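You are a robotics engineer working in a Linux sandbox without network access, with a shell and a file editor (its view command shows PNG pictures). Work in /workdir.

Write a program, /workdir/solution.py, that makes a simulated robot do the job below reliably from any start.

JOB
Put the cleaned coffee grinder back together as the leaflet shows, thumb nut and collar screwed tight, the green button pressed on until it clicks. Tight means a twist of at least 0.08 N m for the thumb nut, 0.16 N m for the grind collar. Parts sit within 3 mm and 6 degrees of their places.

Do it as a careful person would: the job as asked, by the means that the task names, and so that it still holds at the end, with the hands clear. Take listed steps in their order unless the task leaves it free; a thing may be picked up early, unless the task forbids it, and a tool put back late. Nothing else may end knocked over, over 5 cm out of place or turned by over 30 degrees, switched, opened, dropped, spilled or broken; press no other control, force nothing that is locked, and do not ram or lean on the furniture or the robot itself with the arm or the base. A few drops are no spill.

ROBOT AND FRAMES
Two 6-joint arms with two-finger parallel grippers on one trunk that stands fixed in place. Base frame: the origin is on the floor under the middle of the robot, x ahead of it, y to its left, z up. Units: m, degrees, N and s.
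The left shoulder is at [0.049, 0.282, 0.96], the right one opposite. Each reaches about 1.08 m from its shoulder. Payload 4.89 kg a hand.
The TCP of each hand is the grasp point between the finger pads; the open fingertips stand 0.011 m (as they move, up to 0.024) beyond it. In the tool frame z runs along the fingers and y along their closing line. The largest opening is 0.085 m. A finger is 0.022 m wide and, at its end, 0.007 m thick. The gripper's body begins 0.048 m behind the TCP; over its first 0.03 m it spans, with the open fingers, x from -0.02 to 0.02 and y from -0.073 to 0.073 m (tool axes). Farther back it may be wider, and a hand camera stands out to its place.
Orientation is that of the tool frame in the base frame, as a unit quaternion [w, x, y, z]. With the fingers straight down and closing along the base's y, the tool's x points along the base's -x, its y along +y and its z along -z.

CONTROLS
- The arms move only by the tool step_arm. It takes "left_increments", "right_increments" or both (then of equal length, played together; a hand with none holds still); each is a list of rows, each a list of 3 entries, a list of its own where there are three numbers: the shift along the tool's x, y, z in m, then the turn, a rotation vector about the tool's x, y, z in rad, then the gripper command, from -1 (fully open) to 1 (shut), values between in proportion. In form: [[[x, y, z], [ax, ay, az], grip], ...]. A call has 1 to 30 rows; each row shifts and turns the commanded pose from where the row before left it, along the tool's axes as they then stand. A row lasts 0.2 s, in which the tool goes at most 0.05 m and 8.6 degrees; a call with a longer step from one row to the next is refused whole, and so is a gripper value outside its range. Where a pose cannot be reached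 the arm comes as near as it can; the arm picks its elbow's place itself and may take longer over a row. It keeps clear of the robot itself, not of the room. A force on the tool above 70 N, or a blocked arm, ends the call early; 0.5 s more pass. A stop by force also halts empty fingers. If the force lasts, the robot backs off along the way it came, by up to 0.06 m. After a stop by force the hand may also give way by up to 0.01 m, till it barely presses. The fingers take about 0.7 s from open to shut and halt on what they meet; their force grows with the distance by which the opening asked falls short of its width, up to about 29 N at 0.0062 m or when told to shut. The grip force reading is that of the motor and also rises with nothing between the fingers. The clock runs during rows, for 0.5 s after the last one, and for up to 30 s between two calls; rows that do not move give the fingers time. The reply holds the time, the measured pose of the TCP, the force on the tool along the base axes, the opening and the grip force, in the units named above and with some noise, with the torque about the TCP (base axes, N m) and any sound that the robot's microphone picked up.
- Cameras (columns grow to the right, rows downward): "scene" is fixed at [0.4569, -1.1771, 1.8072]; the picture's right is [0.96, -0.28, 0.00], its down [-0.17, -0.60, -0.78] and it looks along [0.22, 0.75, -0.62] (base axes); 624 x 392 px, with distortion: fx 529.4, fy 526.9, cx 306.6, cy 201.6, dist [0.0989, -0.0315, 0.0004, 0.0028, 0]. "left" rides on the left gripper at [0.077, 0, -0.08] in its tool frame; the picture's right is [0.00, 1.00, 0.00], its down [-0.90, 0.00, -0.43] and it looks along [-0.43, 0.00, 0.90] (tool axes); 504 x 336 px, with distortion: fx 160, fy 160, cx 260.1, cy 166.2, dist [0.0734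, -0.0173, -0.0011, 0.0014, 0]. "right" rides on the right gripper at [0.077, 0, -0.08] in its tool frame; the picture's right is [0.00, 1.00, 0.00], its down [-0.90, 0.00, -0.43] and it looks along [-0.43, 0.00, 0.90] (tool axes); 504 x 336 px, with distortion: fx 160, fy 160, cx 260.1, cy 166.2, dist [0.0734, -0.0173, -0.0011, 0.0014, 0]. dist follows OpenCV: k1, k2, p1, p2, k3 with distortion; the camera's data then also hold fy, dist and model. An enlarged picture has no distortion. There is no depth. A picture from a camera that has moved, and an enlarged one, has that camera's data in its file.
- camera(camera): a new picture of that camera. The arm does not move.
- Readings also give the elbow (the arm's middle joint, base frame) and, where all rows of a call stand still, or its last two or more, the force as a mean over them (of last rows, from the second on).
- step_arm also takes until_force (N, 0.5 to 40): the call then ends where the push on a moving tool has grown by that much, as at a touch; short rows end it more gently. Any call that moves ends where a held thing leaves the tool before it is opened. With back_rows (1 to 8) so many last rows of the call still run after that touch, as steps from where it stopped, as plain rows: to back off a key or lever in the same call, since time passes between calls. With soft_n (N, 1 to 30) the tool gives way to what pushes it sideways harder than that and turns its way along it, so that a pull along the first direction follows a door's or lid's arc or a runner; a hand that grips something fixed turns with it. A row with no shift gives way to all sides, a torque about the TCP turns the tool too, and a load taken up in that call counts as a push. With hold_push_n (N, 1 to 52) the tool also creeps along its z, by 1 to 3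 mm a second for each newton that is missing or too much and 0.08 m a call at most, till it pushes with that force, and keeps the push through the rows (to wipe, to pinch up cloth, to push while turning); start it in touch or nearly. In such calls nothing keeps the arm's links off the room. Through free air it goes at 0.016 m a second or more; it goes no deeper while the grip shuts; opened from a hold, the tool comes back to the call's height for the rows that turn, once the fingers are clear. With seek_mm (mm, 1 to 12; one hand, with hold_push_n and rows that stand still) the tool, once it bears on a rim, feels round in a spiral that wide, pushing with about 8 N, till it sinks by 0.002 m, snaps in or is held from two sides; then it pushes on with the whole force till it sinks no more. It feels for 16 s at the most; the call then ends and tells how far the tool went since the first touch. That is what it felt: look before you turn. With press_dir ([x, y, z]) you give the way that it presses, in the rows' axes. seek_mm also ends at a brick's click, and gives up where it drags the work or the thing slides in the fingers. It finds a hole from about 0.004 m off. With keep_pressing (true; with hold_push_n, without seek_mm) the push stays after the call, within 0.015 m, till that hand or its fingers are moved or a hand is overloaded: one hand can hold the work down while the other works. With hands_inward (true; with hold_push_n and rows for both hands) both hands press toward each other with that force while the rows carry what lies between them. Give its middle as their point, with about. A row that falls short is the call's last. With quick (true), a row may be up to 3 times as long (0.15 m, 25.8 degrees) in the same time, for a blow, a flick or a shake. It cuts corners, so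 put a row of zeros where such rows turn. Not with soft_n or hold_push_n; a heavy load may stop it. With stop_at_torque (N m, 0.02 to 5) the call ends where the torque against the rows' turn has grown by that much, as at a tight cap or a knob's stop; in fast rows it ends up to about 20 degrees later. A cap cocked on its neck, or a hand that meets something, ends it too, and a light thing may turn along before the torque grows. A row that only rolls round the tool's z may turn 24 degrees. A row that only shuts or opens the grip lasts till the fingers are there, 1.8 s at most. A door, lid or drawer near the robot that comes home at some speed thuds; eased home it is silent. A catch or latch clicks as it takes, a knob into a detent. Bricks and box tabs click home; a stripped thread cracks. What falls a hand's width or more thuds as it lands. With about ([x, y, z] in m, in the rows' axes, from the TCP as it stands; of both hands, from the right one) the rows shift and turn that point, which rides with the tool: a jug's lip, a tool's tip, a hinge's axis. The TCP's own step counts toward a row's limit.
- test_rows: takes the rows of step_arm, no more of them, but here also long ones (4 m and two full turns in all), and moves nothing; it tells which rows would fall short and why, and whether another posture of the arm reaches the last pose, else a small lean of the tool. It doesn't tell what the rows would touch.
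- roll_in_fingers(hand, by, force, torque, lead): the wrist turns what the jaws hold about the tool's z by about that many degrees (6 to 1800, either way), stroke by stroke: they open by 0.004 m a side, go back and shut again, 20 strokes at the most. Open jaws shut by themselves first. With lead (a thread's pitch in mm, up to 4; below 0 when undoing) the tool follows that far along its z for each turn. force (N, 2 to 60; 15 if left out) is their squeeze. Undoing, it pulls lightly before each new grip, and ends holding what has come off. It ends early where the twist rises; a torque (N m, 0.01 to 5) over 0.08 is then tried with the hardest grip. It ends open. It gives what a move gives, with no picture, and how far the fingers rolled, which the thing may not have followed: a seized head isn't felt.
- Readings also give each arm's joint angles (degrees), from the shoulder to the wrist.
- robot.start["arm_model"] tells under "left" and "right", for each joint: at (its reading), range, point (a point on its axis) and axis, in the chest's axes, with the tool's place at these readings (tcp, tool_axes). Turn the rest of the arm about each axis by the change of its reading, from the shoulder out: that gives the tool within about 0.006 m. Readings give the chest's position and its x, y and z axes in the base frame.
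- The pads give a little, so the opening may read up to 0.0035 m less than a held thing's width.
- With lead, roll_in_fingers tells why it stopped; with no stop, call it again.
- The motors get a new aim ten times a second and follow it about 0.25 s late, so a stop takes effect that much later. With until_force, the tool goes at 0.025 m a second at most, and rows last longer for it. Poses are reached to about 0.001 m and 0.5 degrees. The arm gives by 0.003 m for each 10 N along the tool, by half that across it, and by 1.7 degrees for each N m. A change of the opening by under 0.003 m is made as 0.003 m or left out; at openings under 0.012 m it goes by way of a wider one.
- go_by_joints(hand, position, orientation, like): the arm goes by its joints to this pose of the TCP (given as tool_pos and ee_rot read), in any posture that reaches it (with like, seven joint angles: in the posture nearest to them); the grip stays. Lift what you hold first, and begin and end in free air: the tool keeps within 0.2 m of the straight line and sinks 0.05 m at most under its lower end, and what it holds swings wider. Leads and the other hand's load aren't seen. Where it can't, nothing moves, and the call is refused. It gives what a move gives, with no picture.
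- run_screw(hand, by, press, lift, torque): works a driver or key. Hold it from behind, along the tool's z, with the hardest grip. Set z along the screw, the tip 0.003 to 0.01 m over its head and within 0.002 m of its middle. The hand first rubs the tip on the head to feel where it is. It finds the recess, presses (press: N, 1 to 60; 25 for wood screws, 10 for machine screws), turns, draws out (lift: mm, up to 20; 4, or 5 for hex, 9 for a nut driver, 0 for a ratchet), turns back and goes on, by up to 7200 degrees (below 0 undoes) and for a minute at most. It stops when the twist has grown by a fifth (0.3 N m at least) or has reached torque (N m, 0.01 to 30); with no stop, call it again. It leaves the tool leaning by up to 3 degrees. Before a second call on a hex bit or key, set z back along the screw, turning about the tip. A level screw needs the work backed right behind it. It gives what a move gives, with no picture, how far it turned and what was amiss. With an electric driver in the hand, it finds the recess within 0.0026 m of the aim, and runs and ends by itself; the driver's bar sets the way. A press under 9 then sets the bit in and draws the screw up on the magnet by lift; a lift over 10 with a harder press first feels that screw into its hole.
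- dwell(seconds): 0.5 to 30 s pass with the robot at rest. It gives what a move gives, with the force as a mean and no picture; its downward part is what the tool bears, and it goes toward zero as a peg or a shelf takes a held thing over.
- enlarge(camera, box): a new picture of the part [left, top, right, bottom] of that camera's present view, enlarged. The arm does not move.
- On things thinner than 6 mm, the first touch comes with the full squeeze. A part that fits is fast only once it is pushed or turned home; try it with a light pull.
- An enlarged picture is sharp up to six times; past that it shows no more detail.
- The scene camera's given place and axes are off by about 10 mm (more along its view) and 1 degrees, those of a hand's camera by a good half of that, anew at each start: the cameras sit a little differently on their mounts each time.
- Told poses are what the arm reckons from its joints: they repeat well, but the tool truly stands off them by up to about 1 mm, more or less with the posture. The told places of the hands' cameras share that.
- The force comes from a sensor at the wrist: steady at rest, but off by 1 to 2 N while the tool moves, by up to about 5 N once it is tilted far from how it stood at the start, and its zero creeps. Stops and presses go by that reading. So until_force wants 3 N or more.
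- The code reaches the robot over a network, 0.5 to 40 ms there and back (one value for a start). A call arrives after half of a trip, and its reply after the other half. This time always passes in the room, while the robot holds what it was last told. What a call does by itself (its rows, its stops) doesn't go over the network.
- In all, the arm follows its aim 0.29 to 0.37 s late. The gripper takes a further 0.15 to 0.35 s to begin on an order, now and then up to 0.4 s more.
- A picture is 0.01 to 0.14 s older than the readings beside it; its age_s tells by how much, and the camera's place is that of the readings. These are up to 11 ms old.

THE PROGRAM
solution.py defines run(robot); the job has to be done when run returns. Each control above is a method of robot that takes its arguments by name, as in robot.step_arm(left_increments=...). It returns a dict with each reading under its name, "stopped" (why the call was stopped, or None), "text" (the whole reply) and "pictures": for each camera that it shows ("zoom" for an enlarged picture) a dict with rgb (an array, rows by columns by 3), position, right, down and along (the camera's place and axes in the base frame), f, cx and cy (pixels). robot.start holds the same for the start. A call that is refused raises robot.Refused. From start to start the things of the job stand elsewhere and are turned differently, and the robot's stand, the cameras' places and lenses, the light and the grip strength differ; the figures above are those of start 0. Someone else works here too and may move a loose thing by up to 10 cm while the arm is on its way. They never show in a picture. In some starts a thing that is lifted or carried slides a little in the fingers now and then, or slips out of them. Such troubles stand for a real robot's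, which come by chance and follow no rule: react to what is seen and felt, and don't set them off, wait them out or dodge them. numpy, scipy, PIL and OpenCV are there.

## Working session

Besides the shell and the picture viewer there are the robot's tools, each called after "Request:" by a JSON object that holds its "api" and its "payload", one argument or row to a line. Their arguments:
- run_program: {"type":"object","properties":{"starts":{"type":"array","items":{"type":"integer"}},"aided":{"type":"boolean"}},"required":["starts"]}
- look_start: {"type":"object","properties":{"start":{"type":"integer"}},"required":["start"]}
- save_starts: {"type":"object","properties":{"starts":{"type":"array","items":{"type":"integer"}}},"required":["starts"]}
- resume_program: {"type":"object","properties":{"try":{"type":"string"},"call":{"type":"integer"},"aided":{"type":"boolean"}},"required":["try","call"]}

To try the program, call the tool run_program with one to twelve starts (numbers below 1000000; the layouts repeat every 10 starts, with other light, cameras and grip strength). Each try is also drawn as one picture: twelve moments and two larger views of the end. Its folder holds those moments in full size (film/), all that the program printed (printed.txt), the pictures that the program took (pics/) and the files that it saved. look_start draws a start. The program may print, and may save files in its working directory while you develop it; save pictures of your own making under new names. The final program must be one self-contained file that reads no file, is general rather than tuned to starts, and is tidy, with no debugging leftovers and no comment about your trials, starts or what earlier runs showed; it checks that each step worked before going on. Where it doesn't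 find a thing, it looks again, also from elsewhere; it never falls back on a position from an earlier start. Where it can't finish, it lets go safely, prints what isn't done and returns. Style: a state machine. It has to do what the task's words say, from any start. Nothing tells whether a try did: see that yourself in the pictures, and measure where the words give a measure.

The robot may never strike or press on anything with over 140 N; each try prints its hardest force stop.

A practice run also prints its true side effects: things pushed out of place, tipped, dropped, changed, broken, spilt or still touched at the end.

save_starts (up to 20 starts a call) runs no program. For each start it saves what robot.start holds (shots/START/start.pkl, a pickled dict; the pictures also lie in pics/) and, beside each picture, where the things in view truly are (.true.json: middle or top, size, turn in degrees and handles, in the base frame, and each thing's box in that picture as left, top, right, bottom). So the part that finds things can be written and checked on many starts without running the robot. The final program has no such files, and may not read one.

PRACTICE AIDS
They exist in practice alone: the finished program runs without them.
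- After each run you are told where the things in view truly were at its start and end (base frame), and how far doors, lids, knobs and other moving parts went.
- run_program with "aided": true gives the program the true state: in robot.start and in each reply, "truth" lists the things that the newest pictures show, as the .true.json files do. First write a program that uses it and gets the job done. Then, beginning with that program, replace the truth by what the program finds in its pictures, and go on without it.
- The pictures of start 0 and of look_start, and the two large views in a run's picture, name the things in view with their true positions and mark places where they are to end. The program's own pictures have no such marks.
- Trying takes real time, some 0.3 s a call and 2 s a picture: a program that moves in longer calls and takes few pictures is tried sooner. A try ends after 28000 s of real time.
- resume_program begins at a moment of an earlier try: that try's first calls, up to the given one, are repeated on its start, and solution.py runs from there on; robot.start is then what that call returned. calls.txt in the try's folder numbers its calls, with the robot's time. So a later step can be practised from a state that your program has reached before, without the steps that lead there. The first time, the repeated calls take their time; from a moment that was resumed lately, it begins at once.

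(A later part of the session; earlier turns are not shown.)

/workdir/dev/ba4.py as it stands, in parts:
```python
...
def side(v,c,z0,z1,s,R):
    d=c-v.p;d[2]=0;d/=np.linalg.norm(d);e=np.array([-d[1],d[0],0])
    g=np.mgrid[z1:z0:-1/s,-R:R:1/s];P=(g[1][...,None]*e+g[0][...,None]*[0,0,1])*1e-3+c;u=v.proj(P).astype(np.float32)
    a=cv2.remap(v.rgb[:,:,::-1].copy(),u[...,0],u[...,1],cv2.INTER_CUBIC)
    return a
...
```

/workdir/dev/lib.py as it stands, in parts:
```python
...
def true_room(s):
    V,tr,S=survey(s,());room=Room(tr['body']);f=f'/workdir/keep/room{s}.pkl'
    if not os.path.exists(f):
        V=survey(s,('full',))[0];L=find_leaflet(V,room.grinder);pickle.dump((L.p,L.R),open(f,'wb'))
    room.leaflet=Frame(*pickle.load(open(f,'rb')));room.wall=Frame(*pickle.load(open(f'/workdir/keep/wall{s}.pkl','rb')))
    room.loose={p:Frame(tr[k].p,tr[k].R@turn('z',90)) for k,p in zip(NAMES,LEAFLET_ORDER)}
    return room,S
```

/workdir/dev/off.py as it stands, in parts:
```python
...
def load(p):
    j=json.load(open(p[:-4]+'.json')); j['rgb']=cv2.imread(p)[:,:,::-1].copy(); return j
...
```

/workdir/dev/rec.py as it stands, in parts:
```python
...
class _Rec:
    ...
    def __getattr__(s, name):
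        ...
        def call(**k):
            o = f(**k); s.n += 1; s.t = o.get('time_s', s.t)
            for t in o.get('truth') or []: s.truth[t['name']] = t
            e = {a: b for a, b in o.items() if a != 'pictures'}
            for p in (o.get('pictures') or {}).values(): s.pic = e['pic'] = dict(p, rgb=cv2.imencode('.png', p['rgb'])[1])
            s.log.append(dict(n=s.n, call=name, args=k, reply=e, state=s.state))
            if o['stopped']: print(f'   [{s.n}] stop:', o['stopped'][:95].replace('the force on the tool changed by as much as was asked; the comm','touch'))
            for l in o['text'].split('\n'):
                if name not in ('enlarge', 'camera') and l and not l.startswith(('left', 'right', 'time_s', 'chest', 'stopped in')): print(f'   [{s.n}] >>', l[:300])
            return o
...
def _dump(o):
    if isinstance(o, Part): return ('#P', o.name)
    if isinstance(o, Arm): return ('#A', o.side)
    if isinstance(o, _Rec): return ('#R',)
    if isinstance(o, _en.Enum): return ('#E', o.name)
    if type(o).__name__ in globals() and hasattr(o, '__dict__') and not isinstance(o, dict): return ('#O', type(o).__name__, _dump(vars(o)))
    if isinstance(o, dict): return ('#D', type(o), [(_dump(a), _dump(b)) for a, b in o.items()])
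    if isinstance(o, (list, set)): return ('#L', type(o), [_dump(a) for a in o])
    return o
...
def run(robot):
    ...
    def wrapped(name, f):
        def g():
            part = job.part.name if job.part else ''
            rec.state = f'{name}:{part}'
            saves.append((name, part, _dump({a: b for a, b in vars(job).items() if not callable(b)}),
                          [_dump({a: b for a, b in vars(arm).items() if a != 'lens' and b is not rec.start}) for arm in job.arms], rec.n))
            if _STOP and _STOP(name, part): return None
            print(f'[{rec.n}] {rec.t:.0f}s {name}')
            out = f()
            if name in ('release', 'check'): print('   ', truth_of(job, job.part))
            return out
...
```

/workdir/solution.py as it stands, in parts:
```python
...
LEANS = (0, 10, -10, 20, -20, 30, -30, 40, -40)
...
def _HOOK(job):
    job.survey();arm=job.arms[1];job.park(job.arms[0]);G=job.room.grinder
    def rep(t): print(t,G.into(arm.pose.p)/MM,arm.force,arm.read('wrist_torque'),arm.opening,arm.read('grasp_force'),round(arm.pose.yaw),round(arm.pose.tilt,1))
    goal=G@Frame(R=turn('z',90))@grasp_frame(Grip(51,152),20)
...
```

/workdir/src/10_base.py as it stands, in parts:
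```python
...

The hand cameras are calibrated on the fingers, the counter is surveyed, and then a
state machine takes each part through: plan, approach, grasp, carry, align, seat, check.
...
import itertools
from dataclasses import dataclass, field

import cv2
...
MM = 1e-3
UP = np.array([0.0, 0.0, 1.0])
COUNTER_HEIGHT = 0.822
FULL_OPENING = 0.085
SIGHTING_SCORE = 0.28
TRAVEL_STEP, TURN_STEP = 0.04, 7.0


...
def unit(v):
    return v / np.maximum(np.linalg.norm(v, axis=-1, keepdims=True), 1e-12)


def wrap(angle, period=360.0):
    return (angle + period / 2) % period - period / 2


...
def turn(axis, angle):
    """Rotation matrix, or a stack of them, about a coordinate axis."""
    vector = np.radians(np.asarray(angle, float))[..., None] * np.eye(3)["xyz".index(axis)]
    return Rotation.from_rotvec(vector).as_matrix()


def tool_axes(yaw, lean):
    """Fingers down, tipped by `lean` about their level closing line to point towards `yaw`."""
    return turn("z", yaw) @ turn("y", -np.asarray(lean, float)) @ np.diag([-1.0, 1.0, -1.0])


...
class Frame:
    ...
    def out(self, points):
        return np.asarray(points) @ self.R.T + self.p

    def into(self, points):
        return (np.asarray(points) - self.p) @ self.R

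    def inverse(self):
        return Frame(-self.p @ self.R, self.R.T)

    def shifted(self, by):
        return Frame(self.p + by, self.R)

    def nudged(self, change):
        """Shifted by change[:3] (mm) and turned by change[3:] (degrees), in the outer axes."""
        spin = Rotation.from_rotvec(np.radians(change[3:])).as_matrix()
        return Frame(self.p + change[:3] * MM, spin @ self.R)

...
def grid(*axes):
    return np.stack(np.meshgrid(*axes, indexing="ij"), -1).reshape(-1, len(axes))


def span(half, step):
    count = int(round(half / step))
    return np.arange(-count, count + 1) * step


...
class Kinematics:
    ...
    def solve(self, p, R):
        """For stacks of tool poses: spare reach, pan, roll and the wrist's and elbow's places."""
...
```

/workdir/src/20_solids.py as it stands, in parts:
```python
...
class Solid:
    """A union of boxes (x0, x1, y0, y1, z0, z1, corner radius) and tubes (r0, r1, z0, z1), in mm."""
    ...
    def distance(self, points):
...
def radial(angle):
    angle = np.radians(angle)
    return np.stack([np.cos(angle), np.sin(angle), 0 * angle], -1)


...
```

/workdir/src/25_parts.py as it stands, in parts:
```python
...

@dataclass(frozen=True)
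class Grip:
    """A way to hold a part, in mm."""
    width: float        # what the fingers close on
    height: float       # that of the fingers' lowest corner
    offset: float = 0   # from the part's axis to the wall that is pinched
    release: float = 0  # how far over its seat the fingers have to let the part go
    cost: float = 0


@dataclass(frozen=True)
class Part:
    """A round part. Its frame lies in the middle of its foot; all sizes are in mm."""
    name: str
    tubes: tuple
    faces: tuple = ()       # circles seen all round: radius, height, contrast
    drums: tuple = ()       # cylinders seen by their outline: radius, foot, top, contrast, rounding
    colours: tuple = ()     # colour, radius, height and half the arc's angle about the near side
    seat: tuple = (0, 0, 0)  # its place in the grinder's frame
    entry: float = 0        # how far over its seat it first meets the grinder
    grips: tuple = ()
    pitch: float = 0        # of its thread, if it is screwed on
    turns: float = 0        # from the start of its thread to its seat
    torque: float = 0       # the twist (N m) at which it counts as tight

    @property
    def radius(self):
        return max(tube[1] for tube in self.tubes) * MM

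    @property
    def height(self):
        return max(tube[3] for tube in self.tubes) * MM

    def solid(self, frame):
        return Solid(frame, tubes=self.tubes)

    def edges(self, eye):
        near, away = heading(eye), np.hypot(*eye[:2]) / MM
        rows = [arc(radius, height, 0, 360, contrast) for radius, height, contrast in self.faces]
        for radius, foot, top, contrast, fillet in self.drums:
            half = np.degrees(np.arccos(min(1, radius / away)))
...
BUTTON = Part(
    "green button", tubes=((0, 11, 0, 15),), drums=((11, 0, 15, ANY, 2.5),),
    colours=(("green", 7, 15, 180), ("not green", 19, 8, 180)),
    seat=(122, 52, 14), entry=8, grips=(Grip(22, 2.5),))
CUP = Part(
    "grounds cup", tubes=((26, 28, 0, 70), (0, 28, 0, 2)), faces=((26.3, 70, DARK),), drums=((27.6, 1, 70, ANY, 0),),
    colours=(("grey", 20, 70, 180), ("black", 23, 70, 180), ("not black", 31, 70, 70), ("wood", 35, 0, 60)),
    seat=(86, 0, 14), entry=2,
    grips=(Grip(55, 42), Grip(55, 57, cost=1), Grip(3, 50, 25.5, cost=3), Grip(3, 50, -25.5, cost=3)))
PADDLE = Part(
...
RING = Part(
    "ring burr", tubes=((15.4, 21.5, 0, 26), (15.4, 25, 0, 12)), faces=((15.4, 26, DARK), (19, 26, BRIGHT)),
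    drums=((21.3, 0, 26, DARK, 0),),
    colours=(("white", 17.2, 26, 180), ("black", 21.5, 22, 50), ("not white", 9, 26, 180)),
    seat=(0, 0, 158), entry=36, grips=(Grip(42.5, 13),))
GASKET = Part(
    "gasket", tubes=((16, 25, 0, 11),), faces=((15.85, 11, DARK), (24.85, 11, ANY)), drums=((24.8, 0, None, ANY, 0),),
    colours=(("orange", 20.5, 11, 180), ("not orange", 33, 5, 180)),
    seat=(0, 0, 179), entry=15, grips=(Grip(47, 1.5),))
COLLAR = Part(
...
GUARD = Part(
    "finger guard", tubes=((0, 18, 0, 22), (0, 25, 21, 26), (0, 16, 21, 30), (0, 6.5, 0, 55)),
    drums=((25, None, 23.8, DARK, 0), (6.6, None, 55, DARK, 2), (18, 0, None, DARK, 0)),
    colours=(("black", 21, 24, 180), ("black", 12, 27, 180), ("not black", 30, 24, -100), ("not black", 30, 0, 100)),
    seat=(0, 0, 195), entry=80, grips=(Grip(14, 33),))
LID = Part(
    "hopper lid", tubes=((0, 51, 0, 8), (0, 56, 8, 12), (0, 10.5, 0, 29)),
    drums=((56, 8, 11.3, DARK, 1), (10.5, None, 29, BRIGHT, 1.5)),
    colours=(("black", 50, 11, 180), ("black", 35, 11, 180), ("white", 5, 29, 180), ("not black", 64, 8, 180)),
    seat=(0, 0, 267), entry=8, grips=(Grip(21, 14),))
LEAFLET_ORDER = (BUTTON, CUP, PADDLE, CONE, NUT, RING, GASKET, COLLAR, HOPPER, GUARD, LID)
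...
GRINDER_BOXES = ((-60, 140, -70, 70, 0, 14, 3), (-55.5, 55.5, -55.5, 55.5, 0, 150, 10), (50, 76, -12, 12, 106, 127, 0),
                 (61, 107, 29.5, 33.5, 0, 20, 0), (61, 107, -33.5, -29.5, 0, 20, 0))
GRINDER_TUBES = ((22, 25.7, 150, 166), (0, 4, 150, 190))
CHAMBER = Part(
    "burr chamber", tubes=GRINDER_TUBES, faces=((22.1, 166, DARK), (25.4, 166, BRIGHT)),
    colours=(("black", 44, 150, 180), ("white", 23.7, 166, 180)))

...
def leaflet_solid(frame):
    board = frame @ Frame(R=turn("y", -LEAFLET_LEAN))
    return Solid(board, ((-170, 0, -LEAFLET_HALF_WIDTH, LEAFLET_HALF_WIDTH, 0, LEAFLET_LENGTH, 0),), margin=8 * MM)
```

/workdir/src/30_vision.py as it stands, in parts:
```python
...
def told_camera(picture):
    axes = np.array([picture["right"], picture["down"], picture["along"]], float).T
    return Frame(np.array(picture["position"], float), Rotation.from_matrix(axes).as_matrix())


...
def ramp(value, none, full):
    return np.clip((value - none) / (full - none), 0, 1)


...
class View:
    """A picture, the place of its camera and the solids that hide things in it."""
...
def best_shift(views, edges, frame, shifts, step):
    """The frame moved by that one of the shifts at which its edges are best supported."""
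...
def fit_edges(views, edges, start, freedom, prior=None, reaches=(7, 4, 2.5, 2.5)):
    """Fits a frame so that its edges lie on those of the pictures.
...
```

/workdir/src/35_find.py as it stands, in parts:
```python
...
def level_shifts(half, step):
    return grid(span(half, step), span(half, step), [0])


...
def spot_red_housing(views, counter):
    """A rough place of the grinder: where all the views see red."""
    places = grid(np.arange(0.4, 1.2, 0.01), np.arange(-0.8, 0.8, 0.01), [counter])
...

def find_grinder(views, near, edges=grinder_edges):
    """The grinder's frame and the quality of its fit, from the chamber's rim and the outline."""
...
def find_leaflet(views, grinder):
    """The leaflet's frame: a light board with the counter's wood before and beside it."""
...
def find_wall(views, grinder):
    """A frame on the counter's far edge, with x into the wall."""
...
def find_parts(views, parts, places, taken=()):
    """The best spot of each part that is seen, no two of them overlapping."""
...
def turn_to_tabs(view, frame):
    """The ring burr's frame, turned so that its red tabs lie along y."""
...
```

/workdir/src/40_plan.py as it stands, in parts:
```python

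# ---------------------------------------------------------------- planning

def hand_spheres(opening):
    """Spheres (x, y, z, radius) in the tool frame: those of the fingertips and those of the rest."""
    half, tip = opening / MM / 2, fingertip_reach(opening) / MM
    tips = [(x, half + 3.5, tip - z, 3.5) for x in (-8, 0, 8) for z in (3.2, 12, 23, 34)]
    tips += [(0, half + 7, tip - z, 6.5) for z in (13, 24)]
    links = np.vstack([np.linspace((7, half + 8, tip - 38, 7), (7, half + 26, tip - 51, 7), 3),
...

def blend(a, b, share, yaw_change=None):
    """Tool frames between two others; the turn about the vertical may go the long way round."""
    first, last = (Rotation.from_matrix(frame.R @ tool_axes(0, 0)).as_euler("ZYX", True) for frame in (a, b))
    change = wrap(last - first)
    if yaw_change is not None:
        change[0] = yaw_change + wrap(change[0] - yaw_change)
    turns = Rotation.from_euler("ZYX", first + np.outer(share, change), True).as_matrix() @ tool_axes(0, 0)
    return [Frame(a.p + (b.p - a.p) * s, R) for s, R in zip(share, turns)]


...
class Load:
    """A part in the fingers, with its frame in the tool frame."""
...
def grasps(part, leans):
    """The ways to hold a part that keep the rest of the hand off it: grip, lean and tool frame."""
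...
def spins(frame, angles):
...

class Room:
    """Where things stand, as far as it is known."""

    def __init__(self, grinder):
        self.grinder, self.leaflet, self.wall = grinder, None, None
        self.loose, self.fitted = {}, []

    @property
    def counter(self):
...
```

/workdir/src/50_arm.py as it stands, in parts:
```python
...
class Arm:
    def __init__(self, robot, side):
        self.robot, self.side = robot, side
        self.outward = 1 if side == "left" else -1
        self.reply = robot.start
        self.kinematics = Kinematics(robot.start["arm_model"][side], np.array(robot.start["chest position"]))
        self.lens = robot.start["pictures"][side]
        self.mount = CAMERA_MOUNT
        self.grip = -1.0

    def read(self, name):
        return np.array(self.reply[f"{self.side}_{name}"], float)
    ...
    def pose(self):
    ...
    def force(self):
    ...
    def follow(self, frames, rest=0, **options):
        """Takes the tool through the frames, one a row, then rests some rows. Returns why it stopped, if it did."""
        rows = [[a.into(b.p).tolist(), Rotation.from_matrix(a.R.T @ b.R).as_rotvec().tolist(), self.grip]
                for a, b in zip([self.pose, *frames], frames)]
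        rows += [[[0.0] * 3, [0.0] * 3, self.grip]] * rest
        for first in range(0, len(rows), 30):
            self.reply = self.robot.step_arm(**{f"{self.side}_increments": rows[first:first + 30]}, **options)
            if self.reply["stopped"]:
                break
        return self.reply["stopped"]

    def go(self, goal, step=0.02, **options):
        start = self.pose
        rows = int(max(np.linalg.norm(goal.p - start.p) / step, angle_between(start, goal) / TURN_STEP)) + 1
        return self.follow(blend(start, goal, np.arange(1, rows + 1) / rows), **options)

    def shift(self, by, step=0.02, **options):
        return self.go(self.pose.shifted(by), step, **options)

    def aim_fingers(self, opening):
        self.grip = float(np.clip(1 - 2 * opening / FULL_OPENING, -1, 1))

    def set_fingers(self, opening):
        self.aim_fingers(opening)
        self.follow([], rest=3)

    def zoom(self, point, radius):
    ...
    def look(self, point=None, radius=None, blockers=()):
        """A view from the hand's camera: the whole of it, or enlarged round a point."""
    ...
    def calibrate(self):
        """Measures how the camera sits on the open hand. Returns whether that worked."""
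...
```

```bash
cd /workdir
python3 - <<'E'
s=open('/workdir/src/25_parts.py').read()
s=s.replace('''seat=(86, 0, 14), entry=2,
    grips=(Grip(55, 42), Grip(55, 57, cost=1), Grip(3, 50, 25.5, cost=3), Grip(3, 50, -25.5, cost=3))''','seat=(86, 0, 14), entry=6, grips=(Grip(55, 42), Grip(55, 55, cost=0.7))')
s=s.replace('''    cost: float = 0

''','''    cost: float = 0

    @property
    def wide(self):
        return min(FULL_OPENING, (self.width + 16) * MM)

    @property
    def slack(self):
        return (self.width + 9) * MM

''')
s=s.replace('''("white", 23.7, 166, 180)))''','''("white", 23.7, 166, 180)), grips=(Grip(51, 152),))''')
open('/workdir/src/25_parts.py','w').write(s)
s=open('/workdir/src/10_base.py').read()
s=s.replace("from dataclasses import dataclass, field\n","from collections import Counter\nfrom dataclasses import dataclass, field, replace\nfrom enum import Enum, auto\n")
s=s.replace("COUNTER_HEIGHT = 0.822\n","COUNTER_HEIGHT, COUNTER_DEPTH = 0.822, 0.42\n")
s=s.replace("TRAVEL_STEP, TURN_STEP = 0.04, 7.0\n","TRAVEL_STEP, TURN_STEP = 0.04, 7.5\nLEANS = (0, -10, 10, -20, 20, -30, 30, -40, 40)\nSPINS = np.arange(0, 360, TURN_STEP)\n")
s=s.replace('''    def nudged(self''','''    def swung(self, centre, angle):
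        """Turned about the vertical through a point."""
        return Frame(centre, turn("z", angle)) @ Frame(-centre) @ self

    def nudged(self''')
open('/workdir/src/10_base.py','w').write(s)
s=open('/workdir/src/50_arm.py').read()
s=s.replace("        self.grip = -1.0\n","        self.grip = -1.0\n        self.sounds = \"\"\n")
s=s.replace('''            if self.reply["stopped"]:
                break''','''            self.sounds += str(self.reply.get("heard", ""))
            if self.reply["stopped"]:
                break''')
s=s.replace('''    def aim_fingers(self, opening):
        self.grip = float(np.clip(1 - 2 * opening / FULL_OPENING, -1, 1))

    def set_fingers(self, opening):
        self.aim_fingers(opening)
        self.follow([], rest=3)
''','''    def settle(self, goal):
        """Goes to a pose in free air and corrects what it misses by."""
        for _ in range(3):
            self.go(goal, 0.006, rest=1)
            if np.linalg.norm((goal.p - self.pose.p)[:2]) < 0.2 * MM:
                break

    def bear_down(self, force):
        """Adds to a downward push. The arm gives twice as much along the tool as across it."""
        along = self.pose.R[:, 2]
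        return self.shift(-(UP + along * along[2]) * force * 0.15 * MM, 1 * MM, rest=3)

    def twist(self, centre, readings=1):
        """The torque on the tool about the vertical through a point."""
        values = []
        for _ in range(readings):
            self.follow([], rest=2)
            values.append((self.read("wrist_torque") + np.cross(self.pose.p - centre, self.force))[2])
        return np.mean(values)

    def set_fingers(self, opening):
        self.grip = float(np.clip(1 - 2 * opening / FULL_OPENING, -1, 1))
        self.follow([], rest=3)
''')
open('/workdir/src/50_arm.py','w').write(s)
s=open('/workdir/src/40_plan.py').read()
s=s[:s.index("class Room:")]+'''@dataclass
class Station:
    """Where a part is taken or put: its frame there and its shifts on the way in, the last one first."""
    frame: Frame
    track: list
    taking: bool = False
    keyed: bool = False


@dataclass
class Room:
    """Where things stand, as far as it is known."""
    grinder: Frame
    leaflet: Frame = None
    wall: Frame = None
    loose: dict = field(default_factory=dict)
    fitted: tuple = ()

    @property
    def counter(self):
        return self.grinder.p[2]

    def seat(self, part):
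        return self.grinder @ Frame(np.array(part.seat) * MM)

    def seat_station(self, part, grip):
        clear = max(part.entry + 12, part.height / MM - grip.height + 12)
        track = [(0, 0, grip.release), (0, 0, (grip.release + clear) / 2), (0, 0, clear)]
        if part is CUP:
            track += [(CUP_SLIDE, 0, 0), (CUP_SLIDE, 0, 18)]
        return Station(self.seat(part), np.array(track) @ self.grinder.R.T * MM, keyed=part is RING)

    def at_step(self, part):
        """The room as it will be when it is this part's turn."""
        before = LEAFLET_ORDER[:LEAFLET_ORDER.index(part)]
        return replace(self, fitted=before, loose={p: frame for p, frame in self.loose.items() if p not in before})

    def solids(self, without=None):
        solids = [Solid(self.grinder, GRINDER_BOXES, () if without is CHAMBER else GRINDER_TUBES)]
        solids += [part.solid(self.seat(part)) for part in self.fitted if part is not without]
        solids += [Solid(frame, tubes=part.tubes, margin=4 * MM) for part, frame in self.loose.items() if part is not without]
        if self.leaflet:
            solids.append(leaflet_solid(self.leaflet))
        return solids

    def clearance(self, points, solids):
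        gap = points[..., 2] - self.counter
        if self.wall:
            gap = np.minimum(gap, -self.wall.into(points)[..., 0] - 5 * MM)
        for solid in solids:
            near = np.linalg.norm(points - solid.frame.p, axis=-1) < solid.size + 0.1
            gap[near] = np.minimum(gap[near], solid.distance(points[near]))
        return gap

    def inset(self, points):
        """How far points lie behind the counter's front edge."""
        return self.wall.into(points)[..., 0] + COUNTER_DEPTH

    def free_spots(self, part):
        """Bare places on the counter, the roomy ones between the arms first."""
        spots = grid(np.arange(0.6, 0.92, 0.04), self.grinder.p[1] + span(0.4, 0.04), [self.counter])
        flat = np.min([solid.distance(spots) for solid in self.solids(part)], 0) - part.radius
        merit = np.minimum(flat, 0.07) - 0.1 * np.abs(spots[:, 1]) - 0.1 * spots[:, 0]
        return [Frame(spots[i]) for i in np.argsort(-merit) if flat[i] > 0.025 and self.inset(spots[i]) > 0.07]

    def can_slide_grinder(self, goal):
        rim = grid(np.linspace(-60, 140, 11), span(70, 17.5), [14]) * MM
        points = np.vstack([frame.out(rim) for frame in slide(self.grinder, goal, 6)])
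        others = [solid.distance(points).min() for solid in self.solids()[1 + len(self.fitted):]]
        return (min(others, default=1) > 0.012 and self.wall.into(points)[:, 0].max() < -0.02
                and self.inset(goal.out(rim)).min() > 0.02)


def slide(a, b, steps):
    return [Frame(a.p + (b.p - a.p) * share, turn("z", wrap(b.yaw - a.yaw) * share) @ a.R)
            for share in np.arange(1, steps + 1) / steps]


def loose_station(part, grip, frame, taking):
    clear = part.height - grip.height * MM + 0.025
    return Station(frame, np.outer([0 if taking else 3 * MM, clear / 2, clear], UP), taking)


class Planner:
    """Judges tool poses for one arm and finds ways between them."""

    def __init__(self, arm, room, without=None):
        self.kinematics, self.room, self.solids = arm.kinematics, room, room.solids(without)

    def costs(self, p, R, opening, load=None):
        """A cost for each tool pose: 0 with room and reach to spare, infinite where it cannot be taken."""
        spare, _, roll, (centre, knuckle, forearm_end, elbow) = self.kinematics.solve(p, R)
        cost = 3 * ramp(spare, 0.04, 0.008) ** 2 + ramp(np.abs(roll), 160, 173)
        cost[(spare < 0.008) | (np.abs(roll) > 173)] = np.inf
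        alive = np.isfinite(cost)
        tips, rest = hand_spheres(opening)
        groups = [(tips, -0.001, 0.0), (rest, 0.002, 0.014)] + ([(load.spheres(), 0.005, 0.015)] if load else [])
        groups = [(p[alive, None] + spheres[:, :3] @ R[alive].swapaxes(1, 2), spheres[:, 3], least, ample)
                  for spheres, least, ample in groups]
        arm = np.stack([centre, knuckle, *np.linspace(forearm_end, elbow, 6)], 1)[alive]
        for points, radii, least, ample in groups + [(arm, 0.06, 0.005, 0.03)]:
            gap = (self.room.clearance(points, self.solids) - radii).min(1)
            cost[alive] += np.where(gap < least, np.inf, 2 * ramp(gap, ample, least) ** 2)
        return cost

    def station_costs(self, station, grip, grasp):
        """For each spin of the part, the worst cost of the tool's poses along the station's track."""
        p, R = stack([frame @ grasp for frame in spins(station.frame, SPINS)])
        worst = np.zeros(len(p))
        for shift in station.track:
            alive = np.isfinite(worst)
            if alive.any():
                cost = self.costs(p[alive] + shift, R[alive], grip.wide if station.taking else grip.slack)
                worst[alive] = np.maximum(worst[alive], cost)
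        return worst

    def yaw_change(self, a, b):
        """The turn about the vertical from one pose to another that the wrist's roll allows."""
        _, pan, roll, _ = self.kinematics.solve(*stack([a, b]))
        return np.diff(pan + roll)[0]

    def leg(self, a, b):
        """Frames one row apart from one pose to another."""
        change = angle_change(a, b, self.yaw_change(a, b))
        rows = int(max(np.linalg.norm(b.p - a.p) / TRAVEL_STEP, np.linalg.norm(change) / TURN_STEP)) + 1
        return blend(a, b, rows, change)

    def route(self, start, goal, opening, load=None):
        """The shortest free way that rises and draws back as far as needed, or None."""
        limit = min(self.costs(*stack([start, goal]), opening, load).max() + 1, 9)
        detours = itertools.product((0, 0.02, 0.04, 0.07, 0.1, 0.14, 0.18, 0.22), *[(0, 0.06, 0.13, 0.22)] * 2)
        for rise, *backs in sorted(detours, key=sum):
            level = max(start.p[2], goal.p[2], min(start.p[2], goal.p[2]) + 2 * rise) if rise else 0
            vias = [end.shifted(unit((self.kinematics.base - end.p) * (1, 1, 0)) * back + UP * max(0, level - end.p[2]))
                    for end, back in zip((start, goal), backs)]
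            corners = [start, *vias, goal]
            way = [frame for a, b in zip(corners, corners[1:]) if a is vias[0] or np.linalg.norm(a.p - b.p) > MM
                   for frame in self.leg(a, b)]
            halfway = [Frame((a.p + b.p) / 2, b.R) for a, b in zip(way, way[1:])]
            if self.costs(*stack(way + halfway), opening, load).max() <= limit:
                return way
        return None


def awkwardness(grip, lean):
    return grip.cost + ((lean + 3) / 25) ** 2


@dataclass
class Move:
    """Which arm takes a part, how it holds it, and the spot where it sets it down if not on its seat."""
    cost: float
    arm: "Arm" = None
    grip: Grip = None
    grasp: Frame = None
    spot: Frame = None


def cheapest(options):
    return min(options, key=lambda option: option.cost)


def direct_move(room, arms, part, source, spot=None):
    best = Move(np.inf)
    for (grip, lean, grasp), arm in itertools.product(grasps(part, LEANS), arms):
        if awkwardness(grip, lean) < best.cost:
            planner = Planner(arm, room, part)
            target = loose_station(part, grip, spot, False) if spot else room.seat_station(part, grip)
            take = planner.station_costs(loose_station(part, grip, source, True), grip, grasp)
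            put = planner.station_costs(target, grip, grasp)
            swing = np.abs(wrap(source.yaw + SPINS[:, None] - target.frame.yaw - SPINS)) / 600
            if target.keyed:
                swing[(SPINS[:, None] - SPINS) % 180 != 0] = np.inf
            cost = take + (put + swing).min(1) + awkwardness(grip, lean)
            best = cheapest([best, Move(cost.min(), arm, grip, Frame(R=turn("z", SPINS[cost.argmin()])) @ grasp, spot)])
    return best


def plan_move(room, arms, part):
    """The best move to the part's seat, or to a spot on the counter from which the seat is easier to reach."""
    best = direct_move(room, arms, part, room.loose[part])
    for spot in room.free_spots(part)[:12:2] if best.cost > RELAY_COST else ():
        first = direct_move(room, arms, part, room.loose[part], spot)
        first.cost += RELAY_COST + direct_move(room, arms, part, spot).cost
        best = cheapest([best, first])
    return best


def hardship(room, arms, part, taking):
    """The cost of the easiest way to take a part, or to seat it."""
    best, room = HOPELESS, room.at_step(part)
    for (grip, lean, grasp), arm in itertools.product(grasps(part, LEANS), arms):
        if awkwardness(grip, lean) < best - 0.2:
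            station = loose_station(part, grip, room.loose[part], True) if taking else room.seat_station(part, grip)
            best = min(best, awkwardness(grip, lean) + Planner(arm, room, part).station_costs(station, grip, grasp).min())
    return best


def plan_slide(room, arms):
    """A move of the grinder by its chamber that is worth its while, where the hands have too little room."""
    steps = [(part, True) for part in room.loose] + [(part, False) for part in (BUTTON, CUP, GUARD, LID)]
    costs = {step: hardship(room, arms, *step) for step in steps}
    steps.sort(key=lambda step: -costs[step])
    best = Move(sum(costs.values()) - SLIDE_COST)
    if costs[steps[0]] < SLIDE_COST:
        return best
    middle, shifts = room.grinder.out((0.02, 0, 0)), radial(np.arange(0, 360, 45))
    for angle, shift in itertools.product((0, -22, 22, -45, 45), np.vstack([0 * UP, 0.035 * shifts, 0.07 * shifts])):
        goal = room.grinder.swung(middle, angle).shifted(shift)
        cost = (angle / 25) ** 2 + (np.linalg.norm(shift) / 0.04) ** 2 if room.can_slide_grinder(goal) else np.inf
        for step in steps:
            if cost < best.cost:
                cost += hardship(replace(room, grinder=goal), arms, *step)
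        for (grip, lean, grasp), arm, spin in itertools.product(grasps(CHAMBER, LEANS), arms, (-90, 90)):
            if cost + awkwardness(grip, lean) / 2 < best.cost:
                grasp = Frame(R=turn("z", spin)) @ grasp
                worst = max(Planner(arm, replace(room, grinder=frame), CHAMBER).costs(
                    *stack([frame @ grasp, (frame @ grasp).shifted(SLIDE_HOVER * UP)]), grip.wide).max()
                    for frame in (room.grinder, goal))
                best = cheapest([best, Move(cost + (awkwardness(grip, lean) + worst) / 2, arm, grip, grasp, goal)])
    return best


def plan_stroke(room, arm, part):
    """Tool frames, a row apart, for the longest easy clockwise stroke round a screwed part."""
    best, station = (np.inf, None), Station(room.seat(part).shifted(1.5 * MM * UP), np.outer([0, 0.03], UP))
    for grip, lean, grasp in grasps(part, LEANS):
        costs = Planner(arm, room, part).station_costs(station, grip, grasp)
        for rows in (24, 18, 14, 10, 6):
            windows = (np.arange(len(SPINS))[:, None] - np.arange(rows + 1)) % len(SPINS)
            cost = costs[windows].max(1) + awkwardness(grip, lean) + 30 / rows
            if cost.min() < best[0]:
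                best = cost.min(), [frame @ grasp for frame in spins(station.frame, SPINS[windows[cost.argmin()]])]
    return best[1]
'''
a=s.index("def blend(");b=s.index("@dataclass\nclass Load")
s=s[:a]+'''def stack(frames):
    return np.array([frame.p for frame in frames]), np.array([frame.R for frame in frames])


def tool_angles(frame):
    return Rotation.from_matrix(frame.R @ tool_axes(0, 0)).as_euler("ZYX", True)


def angle_change(a, b, about=0.0):
    """The change of the tool's angles between two frames, with the turn about the vertical nearest to `about`."""
    return wrap(tool_angles(b) - tool_angles(a) - (about, 0, 0)) + (about, 0, 0)


def blend(a, b, rows, change):
    shares = np.arange(1, rows + 1) / rows
    turns = Rotation.from_euler("ZYX", tool_angles(a) + np.outer(shares, change), True).as_matrix() @ tool_axes(0, 0)
    return [Frame(a.p + (b.p - a.p) * share, R) for share, R in zip(shares, turns)]


'''+s[b:]
s=s.replace("planning\n\n","planning\n\nRELAY_COST, SLIDE_COST, HOPELESS = 4.0, 3.0, 20.0\nSLIDE_HOVER, CUP_SLIDE = 0.05, 30\n\n\n")
open('/workdir/src/40_plan.py','w').write(s)
s=open('/workdir/src/50_arm.py').read()
a=s.index("        start = self.pose\n");b=s.index("    def shift(")
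s=s[:a]+'''        change = angle_change(self.pose, goal)
        rows = int(max(np.linalg.norm(goal.p - self.pose.p) / step, np.linalg.norm(change) / TURN_STEP)) + 1
        return self.follow(blend(self.pose, goal, rows, change), **options)

'''+s[b:]
open('/workdir/src/50_arm.py','w').write(s)
E
cat > src/60_job.py <<'E'


# ---------------------------------------------------------------- the job

class State(Enum):
    SURVEY = auto()
    MAKE_ROOM = auto()
    PLAN = auto()
    SEARCH = auto()
    APPROACH = auto()
    GRASP = auto()
    CARRY = auto()
    ALIGN = auto()
    SET_DOWN = auto()
    SLIDE_IN = auto()
    SEAT = auto()
    PRESS = auto()
    RELEASE = auto()
    SCREW = auto()
    CHECK = auto()
    FINISH = auto()
    GIVE_UP = auto()
    DONE = auto()


class Trouble(Exception):
    """A step did not go as planned."""


class Assembly:
    """The state machine. Each state is the method of its name, which returns the next state."""

    def __init__(self, robot):
        self.robot = robot
        self.arms = [Arm(robot, "left"), Arm(robot, "right")]
        self.room = self.part = self.move = self.load = self.target = None
        self.visits = Counter()

    @property
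    def arm(self):
        return self.move.arm

    def run(self, state=State.SURVEY):
        while state is not State.DONE:
            self.visits[state, self.part] += 1
            if self.visits[state, self.part] > 8:
                state = State.GIVE_UP
            state = getattr(self, state.name.lower())()

    def travel(self, arm, goal, load=None):
        way = Planner(arm, self.room).route(arm.pose, goal, arm.opening, load)
        if way is None:
            raise Trouble("there is no free way for the arm")
        return arm.follow(way, rest=2)

    def park(self, keep=None):
        for arm in self.arms:
            goal = Frame(np.array([0.48, 0.5 * arm.outward, 1.2]), tool_axes(15 * arm.outward, 0))
            if arm is not keep and np.linalg.norm(goal.p - arm.pose.p) > 0.02:
                self.travel(arm, goal)

    def survey(self):
        near = spot_red_housing([View(p, told_camera(p)) for p in self.robot.start["pictures"].values()], COUNTER_HEIGHT)
        for arm in self.arms:
            arm.go(Frame(np.array([0.72, near[1] + 0.28 * arm.outward, 1.19]), tool_axes(0, 15)), TRAVEL_STEP, rest=2)
            print("calibrated", arm.calibrate())  #D
        grinder, quality = find_grinder([arm.look(near + 0.1 * UP, 0.17) for arm in self.arms], near)
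        print("grinder", grinder.p, grinder.yaw, quality)  #D
        self.room = room = Room(grinder)
        wide = [arm.look(blockers=room.solids()) for arm in self.arms]
        room.leaflet = find_leaflet(wide, grinder)
        for view in wide:
            view.blockers[1:] = room.solids()
        room.wall = find_wall(wide, grinder)
        tiles = [arm.look(np.array([x, arm.pose.p[1] + y, room.counter]), 0.16, room.solids())
                 for arm in self.arms for x in (0.66, 0.93) for y in (-0.17, 0.17)]
        places = grid(np.arange(0.45, 1.15, 2 * MM), grinder.p[1] + span(0.75, 2 * MM), [room.counter])
        room.loose = find_parts(tiles, LEAFLET_ORDER, places)
        print("missing", [p.name for p in LEAFLET_ORDER if p not in room.loose])  #D
        return State.MAKE_ROOM

    def make_room(self):
        room, move = self.room, plan_slide(self.room, self.arms)
        if move.arm:
            arm = move.arm
            print(" slide", arm.side, (move.spot.p - room.grinder.p) / MM, wrap(move.spot.yaw - room.grinder.yaw), move.cost)  #D
            self.park(arm)
            arm.set_fingers(move.grip.wide)
            self.travel(arm, (room.grinder @ move.grasp).shifted(SLIDE_HOVER * UP))
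            self.see_grinder(arm)
            arm.go(room.grinder @ move.grasp, 0.005, rest=1, until_force=6)
            arm.set_fingers(0)
            arm.follow([frame @ move.grasp for frame in slide(room.grinder, move.spot, 24)], rest=2)
            print(" slid", arm.force, (arm.pose.p - (move.spot @ move.grasp).p) / MM)  #D
            arm.set_fingers(move.grip.wide)
            arm.shift(SLIDE_HOVER * UP, 0.01, rest=2)
            room.grinder = move.spot
            self.see_grinder(arm)
        return State.PLAN

    def plan(self):
        room = self.room
        if room.fitted == LEAFLET_ORDER:
            return State.FINISH
        self.part = LEAFLET_ORDER[len(room.fitted)]
        if self.part not in room.loose:
            return State.SEARCH
        self.move = plan_move(room, self.arms, self.part)
        if not self.move.arm:
            raise Trouble("no hand can take it to its seat")
        print("====", self.part.name, self.arm.side, tool_angles(room.loose[self.part] @ self.move.grasp), round(self.move.cost, 2), self.move.spot and self.move.spot.p)  #D
        return State.APPROACH

    def search(self):
        for arm in self.arms:
            arm.look()
        return State.GIVE_UP

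    def approach(self):
        arm, part, move, room = self.arm, self.part, self.move, self.room
        before = room.loose[part]
        self.park(arm)
        arm.set_fingers(move.grip.wide)
        self.travel(arm, (before @ move.grasp).shifted(loose_station(part, move.grip, before, True).track[-1]))
        for radius, reach in ((1.3 * part.radius + 0.02, 0.016), (0.15, 0.13)):
            view = arm.look(before.p + UP * part.height / 2, radius, room.solids(part))
            others = {other: frame for other, frame in room.loose.items() if other is not part}
            found = find_parts([view], [part], before.p + level_shifts(reach, 2 * MM), others)
            if found:
                break
        else:
            del room.loose[part]
            return State.SEARCH
        frame, quality = fit_edges([view], part.edges, Frame(found[part].p, before.R), (5, 5, 0.5, 0, 0, 0))
        room.loose[part] = frame = turn_to_tabs(view, frame) if part is RING else frame
        print(" seen", (frame.p - before.p) / MM, round(quality, 2), round(wrap(frame.yaw - before.yaw), 1))  #D
        moved = np.linalg.norm(frame.p - before.p) > 6 * MM or abs(wrap(frame.yaw - before.yaw)) > 4
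        return State.PLAN if moved else State.GRASP

    def grasp(self):
        arm, part, move = self.arm, self.part, self.move
        frame = self.room.loose[part]
        goal, hover = frame @ move.grasp, loose_station(part, move.grip, frame, True).track[-1]
        arm.go(goal.shifted(hover - 0.018 * UP), rest=1)
        arm.go(goal, 0.005, rest=1, until_force=6)
        arm.set_fingers(move.grip.width * MM if part is GASKET else 0)
        print(" width", arm.opening, arm.force, (arm.pose.p - goal.p) / MM)  #D
        if abs(arm.opening - move.grip.width * MM) > 3.5 * MM:
            arm.set_fingers(move.grip.wide)
            arm.shift(hover, 0.01)
            return State.PLAN
        self.load = Load(part, arm.pose.inverse() @ frame)
        del self.room.loose[part]
        arm.shift(hover, 0.008)
        return State.CARRY

    def station(self):
        part, move = self.part, self.move
        return loose_station(part, move.grip, move.spot, False) if move.spot else self.room.seat_station(part, move.grip)

    def carry(self):
        arm, station, grasp = self.arm, self.station(), self.load.frame.inverse()
        planner = Planner(arm, self.room)
        costs = planner.station_costs(station, self.move.grip, grasp)
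        targets = spins(station.frame, SPINS)
        costs += [abs(planner.yaw_change(arm.pose, target @ grasp)) / 600 for target in targets]
        if station.keyed:
            costs[SPINS % 180 != 0] = np.inf
        if not np.isfinite(costs.min()):
            raise Trouble("it cannot be put down as it is held")
        self.target = targets[costs.argmin()]
        self.travel(arm, (self.target @ grasp).shifted(station.track[-1]), self.load)
        if abs(arm.opening - self.move.grip.width * MM) > 3.5 * MM:
            print(" LOST", arm.opening)  #D
            return State.SEARCH
        return State.ALIGN

    def see_load(self):
        arm, part = self.arm, self.part
        expected = arm.pose @ self.load.frame
        view = arm.look(expected.out(UP * part.height / 2), 1.3 * part.radius + 0.014)
        frame, quality = fit_edges([view], part.edges, expected, (3, 3, 3, 4, 4, 4), reaches=(12, 7, 4, 2.5, 2.5))
        print(" in hand", expected.into(frame.p) / MM, expected.R.T @ frame.R[:, 2] * 57.3, round(quality, 2))  #D
        if (expected.inverse() @ frame).tilt < 1.5:
            frame, quality = fit_edges([view], part.edges, Frame(frame.p, expected.R), (3, 3, 3, 0, 0, 0))
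        print(" in hand", expected.into(frame.p) / MM, round(quality, 2))  #D
        self.load.frame = arm.pose.inverse() @ frame

    def see_grinder(self, arm):
        room = self.room
        blockers = [part.solid(room.seat(part)) for part in room.fitted]
        if self.load:
            blockers.append(self.part.solid(arm.pose @ self.load.frame))
        views = [arm.look(room.grinder.out((0.02, 0, 0.12)), 0.12, blockers)]
        if self.part in (BUTTON, CUP):
            views.append(arm.look(room.seat(BUTTON).p, 0.04, blockers))
        else:
            views.append(arm.look(room.grinder.out((0, 0, 0.165)), 0.04, blockers))
        frame, _ = best_shift(views, grinder_edges, room.grinder, level_shifts(6 * MM, 0.5 * MM), 0.5 * MM)
        frame, quality = fit_edges(views, grinder_edges, frame, (3, 3, 0.5, 0, 0, 2))
        print(" grinder", (frame.p - room.grinder.p) / MM, round(frame.yaw - room.grinder.yaw, 2), round(quality, 2))  #D
        if quality > 0.5:
            room.grinder = frame

    def align(self):
        before = self.room.grinder
        self.see_load()
        if self.move.spot:
            return State.SET_DOWN
        self.see_grinder(self.arm)
        self.target = self.room.grinder @ before.inverse() @ self.target
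        return State.SLIDE_IN if self.part is CUP else State.SEAT

    @property
    def goal(self):
        return self.target @ self.load.frame.inverse()

    @property
    def shortfall(self):
        """From the target to the held part, in the grinder's axes and in mm."""
        return ((self.arm.pose @ self.load.frame).p - self.target.p) @ self.room.grinder.R / MM

    def set_down(self):
        arm = self.arm
        arm.go(self.goal.shifted(0.01 * UP), 0.006)
        arm.shift(-0.016 * UP, 0.002, until_force=4)
        self.room.loose[self.part], self.load = self.target, None
        arm.set_fingers(self.move.grip.wide)
        arm.shift(self.station().track[-1], 0.01)
        return State.PLAN

    def slide_in(self):
        arm, front = self.arm, self.room.grinder.R[:, 0]
        arm.settle(self.goal.shifted((CUP_SLIDE * front + 9 * UP) * MM))
        arm.shift(-7 * MM * UP, 0.002, until_force=5)
        print(" low", self.shortfall)  #D
        arm.shift(-(CUP_SLIDE + 7) * MM * front, 0.0015, until_force=4)
        print(" in", self.shortfall)  #D
        arm.shift(2.8 * MM * front, rest=1)
        arm.shift(-6 * MM * UP, 0.001, until_force=4)
        print(" down", self.shortfall)  #D
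        return State.RELEASE

    def seat(self):
        arm, part = self.arm, self.part
        rest = self.move.grip.release + part.turns * part.pitch + (part is BUTTON)
        arm.sounds = ""
        arm.settle(self.goal.shifted((part.entry + 3) * MM * UP))
        print(" over", self.shortfall)  #D
        for attempt in range(3):
            beyond = 0 if self.move.grip.release else 4
            arm.shift((rest - beyond - self.shortfall[2]) * MM * UP, 0.002 + 0.002 * (part is GUARD), until_force=5)
            print(" down", self.shortfall, arm.force)  #D
            if self.shortfall[2] < rest + 2:
                return State.PRESS if part is BUTTON else State.RELEASE
            arm.follow([], rest=5, hold_push_n=6, seek_mm=3, press_dir=(-arm.pose.R[2]).tolist())
            print(" sought", self.shortfall, arm.force)  #D
        arm.go(self.goal.shifted(self.station().track[-1]), 0.005, rest=2)
        return State.ALIGN

    def press(self):
        arm = self.arm
        for _ in range(9):
            if "snap" in arm.sounds or "click" in arm.sounds:
                arm.bear_down(-arm.force[2])
                return State.RELEASE
            if arm.force[2] < 52:
                arm.bear_down(8)
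                print(" press", self.shortfall, arm.force)  #D
        raise Trouble("it does not click")

    def release(self):
        arm = self.arm
        away = self.goal.shifted(self.station().track[2])
        self.load = None
        arm.set_fingers(self.move.grip.slack)
        arm.shift((away.p - arm.pose.p) * UP, 0.008, rest=2)
        return State.SCREW if self.part.turns else State.CHECK

    def screw(self):
        arm, part = self.arm, self.part
        axis, stroke, slack = self.room.grinder.p, plan_stroke(self.room, arm, part), self.move.grip.slack
        print(" stroke", len(stroke), tool_angles(stroke[0]))  #D
        arm.look(self.room.seat(part).p + UP * part.height / 2, 1.3 * part.radius + 0.02)  #D
        self.travel(arm, stroke[0].shifted(0.03 * UP))
        arm.go(stroke[0], 0.005, until_force=6)
        turned, sweep = 0, (len(stroke) - 1) * TURN_STEP
        while turned < 360 * (part.turns + 3):
            arm.set_fingers(0)
            start = arm.pose
            stopped = arm.follow([start.swung(axis, -angle).shifted(-(0.5 + part.pitch * angle / 360) * MM * UP)
                                  for angle in np.arange(TURN_STEP, sweep + 1, TURN_STEP)], stop_at_torque=part.torque + 0.04)
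            done = (tool_angles(start)[0] - tool_angles(arm.pose)[0] + 20) % 360 - 20
            turned += done
            print(" turned", round(turned), arm.force, arm.read("wrist_torque")[2], arm.opening, round((arm.pose.p[2] - start.p[2]) / MM, 1))  #D
            arm.set_fingers(slack)
            arm.follow(stroke[int(np.clip(round(done / TURN_STEP), 0, len(stroke) - 1))::-1], rest=1)
            if stopped and self.tighten(axis):
                break
        arm.shift(0.035 * UP, 0.008, rest=2)
        return State.CHECK

    def tighten(self, axis):
        arm, enough = self.arm, 1.5 * self.part.torque + 0.08
        idle = arm.twist(axis, 4)
        arm.set_fingers(0)
        for _ in range(20):
            arm.follow([arm.pose.swung(axis, -1.5)])
            felt = arm.twist(axis) - idle
            print("  twist", round(felt, 3), round(tool_angles(arm.pose)[0], 1), arm.force)  #D
            tight = felt > enough and arm.twist(axis, 3) - idle > enough - 0.03
            if tight:
                break
        arm.set_fingers(self.move.grip.slack)
        return tight

    def check(self):
        part, room = self.part, self.room
        seat = room.seat(part)
        view = self.arm.look(seat.p + UP * part.height / 2, 1.3 * part.radius + 0.02, room.solids())
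        frame, quality = fit_edges([view], part.edges, seat, (3, 3, 3, 4, 4, 0), reaches=(12, 7, 4, 2.5, 2.5))
        print(" sits", seat.into(frame.p) / MM, round(frame.tilt, 1), round(quality, 2))  #D
        room.fitted += (part,)
        return State.PLAN

    def finish(self):
        self.park()
        return State.DONE

    def give_up(self):
        print("GIVE UP")
        return State.DONE


def run(robot):
    Assembly(robot).run()
E
python3 - <<'E'
s=open('/workdir/dev/rec.py').read()
s=s.replace("if isinstance(o, (list, set)): return","if isinstance(o, (list, set, tuple)): return")
s=s.replace("if name in ('release', 'check')","if name in ('check',)")
s=s.replace("            print(f'[{rec.n}] {rec.t:.0f}s {name}')\n","            print(f'[{rec.n}] {name}', end=' ')\n")
s=s.replace("o['stopped'][:95].replace('the force on the tool changed by as much as was asked; the comm','touch')","o['stopped'].split(';')[0].replace('the force on the tool changed by as much as was asked','touch').replace('stopped in ','')[:200]")
open('/workdir/dev/rec.py','w').write(s)
s=open('/workdir/src/25_parts.py').read()
s=s.replace("Grip(47, 1.5)","Grip(47, 1.5, release=2)")
open('/workdir/src/25_parts.py','w').write(s)
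E
cat > dev/t_plan.py <<'E'
from lib import *
class Rb: pass
for s in map(int,sys.argv[1:]) if sys.argv[1:] else range(10):
    room,S=true_room(s);rb=Rb();rb.start=S;arms=[Arm(rb,'left'),Arm(rb,'right')];t=time.time()
    m=plan_slide(room,arms);out=[]
    if m.arm: out.append(f'SLIDE {m.arm.side} {tool_angles(m.grasp)[1]:.0f} {(m.spot.out((.04,0,0))-room.grinder.out((.04,0,0)))[:2]/MM} {wrap(m.spot.yaw-room.grinder.yaw):.0f} c={m.cost:.1f}');room.grinder=m.spot
    t1=time.time()
    for part in LEAFLET_ORDER:
        r=room.at_step(part);m=plan_move(r,arms,part)
        out.append(f"{part.name[:5]}:{m.arm.side[0]}{-tool_angles(m.grasp)[1]:.0f}({m.cost:.1f}){'R' if m.spot else ''}" if m.arm else part.name+':NONE')
        if part.turns: st=plan_stroke(r,m.arm,part);out.append(f'<{len(st)},{-tool_angles(st[0])[1]:.0f}>')
    print(s,round(t1-t),round(time.time()-t1),*out)
E
cd dev; python3 t_plan.py
```

```text
0 0 5 green:l-10(0.3) groun:l-30(7.0)R paddl:l-10(0.1) cone :l-0(0.0) thumb:r-0(0.0) <25,-0> ring :l-0(0.1) gaske:l-0(0.0) grind:l-0(0.0) <25,-0> bean :r-0(0.0) finge:l-10(0.9) hoppe:r-10(0.1)
1 0 4 green:l-10(0.1) groun:l-30(1.2) paddl:l-20(0.5) cone :r-10(0.1) thumb:r-10(0.1) <19,20> ring :l-20(0.5) gaske:l-20(0.5) grind:l-20(0.7) <15,30> bean :r-10(0.1) finge:l-30(7.2)R hoppe:r-20(0.5)
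2 1 3 green:l-10(0.1) groun:l-30(1.2) paddl:r-20(0.5) cone :r-20(0.5) thumb:r-20(0.5) <15,20> ring :l-30(1.3) gaske:l-40(3.7) grind:l-30(1.2) <11,30> bean :r-20(0.5) finge:l-0(6.3)R hoppe:r-30(1.2)
3 0 1 green:l-10(0.1) groun:l-20(0.6) paddl:r-20(0.6) cone :r-10(0.1) thumb:r-0(0.0) <25,-0> ring :l-20(0.5) gaske:l-20(0.5) grind:r-0(0.0) <25,-0> bean :r-0(0.0) finge:l-20(3.3) hoppe:r-10(0.1)
4 0 1 green:l-10(0.1) groun:l-20(0.6) paddl:l20(1.2) cone :l-0(0.0) thumb:r-40(2.2) <7,40> ring :l-0(0.1) gaske:l-0(0.0) grind:l-0(0.0) <25,-0> bean :l-0(0.0) finge:l-10(0.9) hoppe:l-10(0.1)
5 2 1 green:r-0(0.4) groun:r10(1.5) paddl:r-10(0.1) cone :r-30(1.2) thumb:r20(0.9) <25,-0> ring :r-10(0.2) gaske:l-40(3.3) grind:l-30(1.6) <11,40> bean :r-0(0.0) finge:r-10(0.9) hoppe:r-0(0.0)
6 5 1 SLIDE left 10 [-24.75  24.75] 0 c=8.2 green:l-10(0.1) groun:l-20(0.6) paddl:r30(3.5) cone :l20(0.8) thumb:l-0(0.0) <25,-0> ring :l-0(0.1) gaske:l-0(0.0) grind:l-20(0.8) <25,-0> bean :l-0(0.0) finge:l-10(0.9) hoppe:r-30(1.2)
7 0 3 green:r-10(0.1) groun:l-20(0.7) paddl:r-20(0.5) cone :r-10(0.1) thumb:r-10(0.1) <15,20> ring :r10(0.5) gaske:l-40(2.6) grind:l-30(1.2) <11,30> bean :r-20(0.5) finge:l-0(6.0)R hoppe:r-20(0.5)
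8 0 3 green:l-10(0.1) groun:l-30(7.4)R paddl:l-0(0.0) cone :l-0(0.0) thumb:l10(0.4) <25,-0> ring :l-0(0.1) gaske:l-0(0.0) grind:l-0(0.0) <25,-0> bean :l-0(0.0) finge:l-0(0.7) hoppe:l-30(1.2)
9 5 4 SLIDE right -20 [-54.6   43.83] -22 c=9.6 green:r-30(2.0) groun:l-0(5.8)R paddl:l-0(0.0) cone :l-0(0.0) thumb:r-20(0.5) <15,30> ring :l-0(0.1) gaske:l-0(0.0) grind:l10(0.3) <25,-0> bean :l-0(0.0) finge:l-10(0.9) hoppe:r-30(1.2)
```

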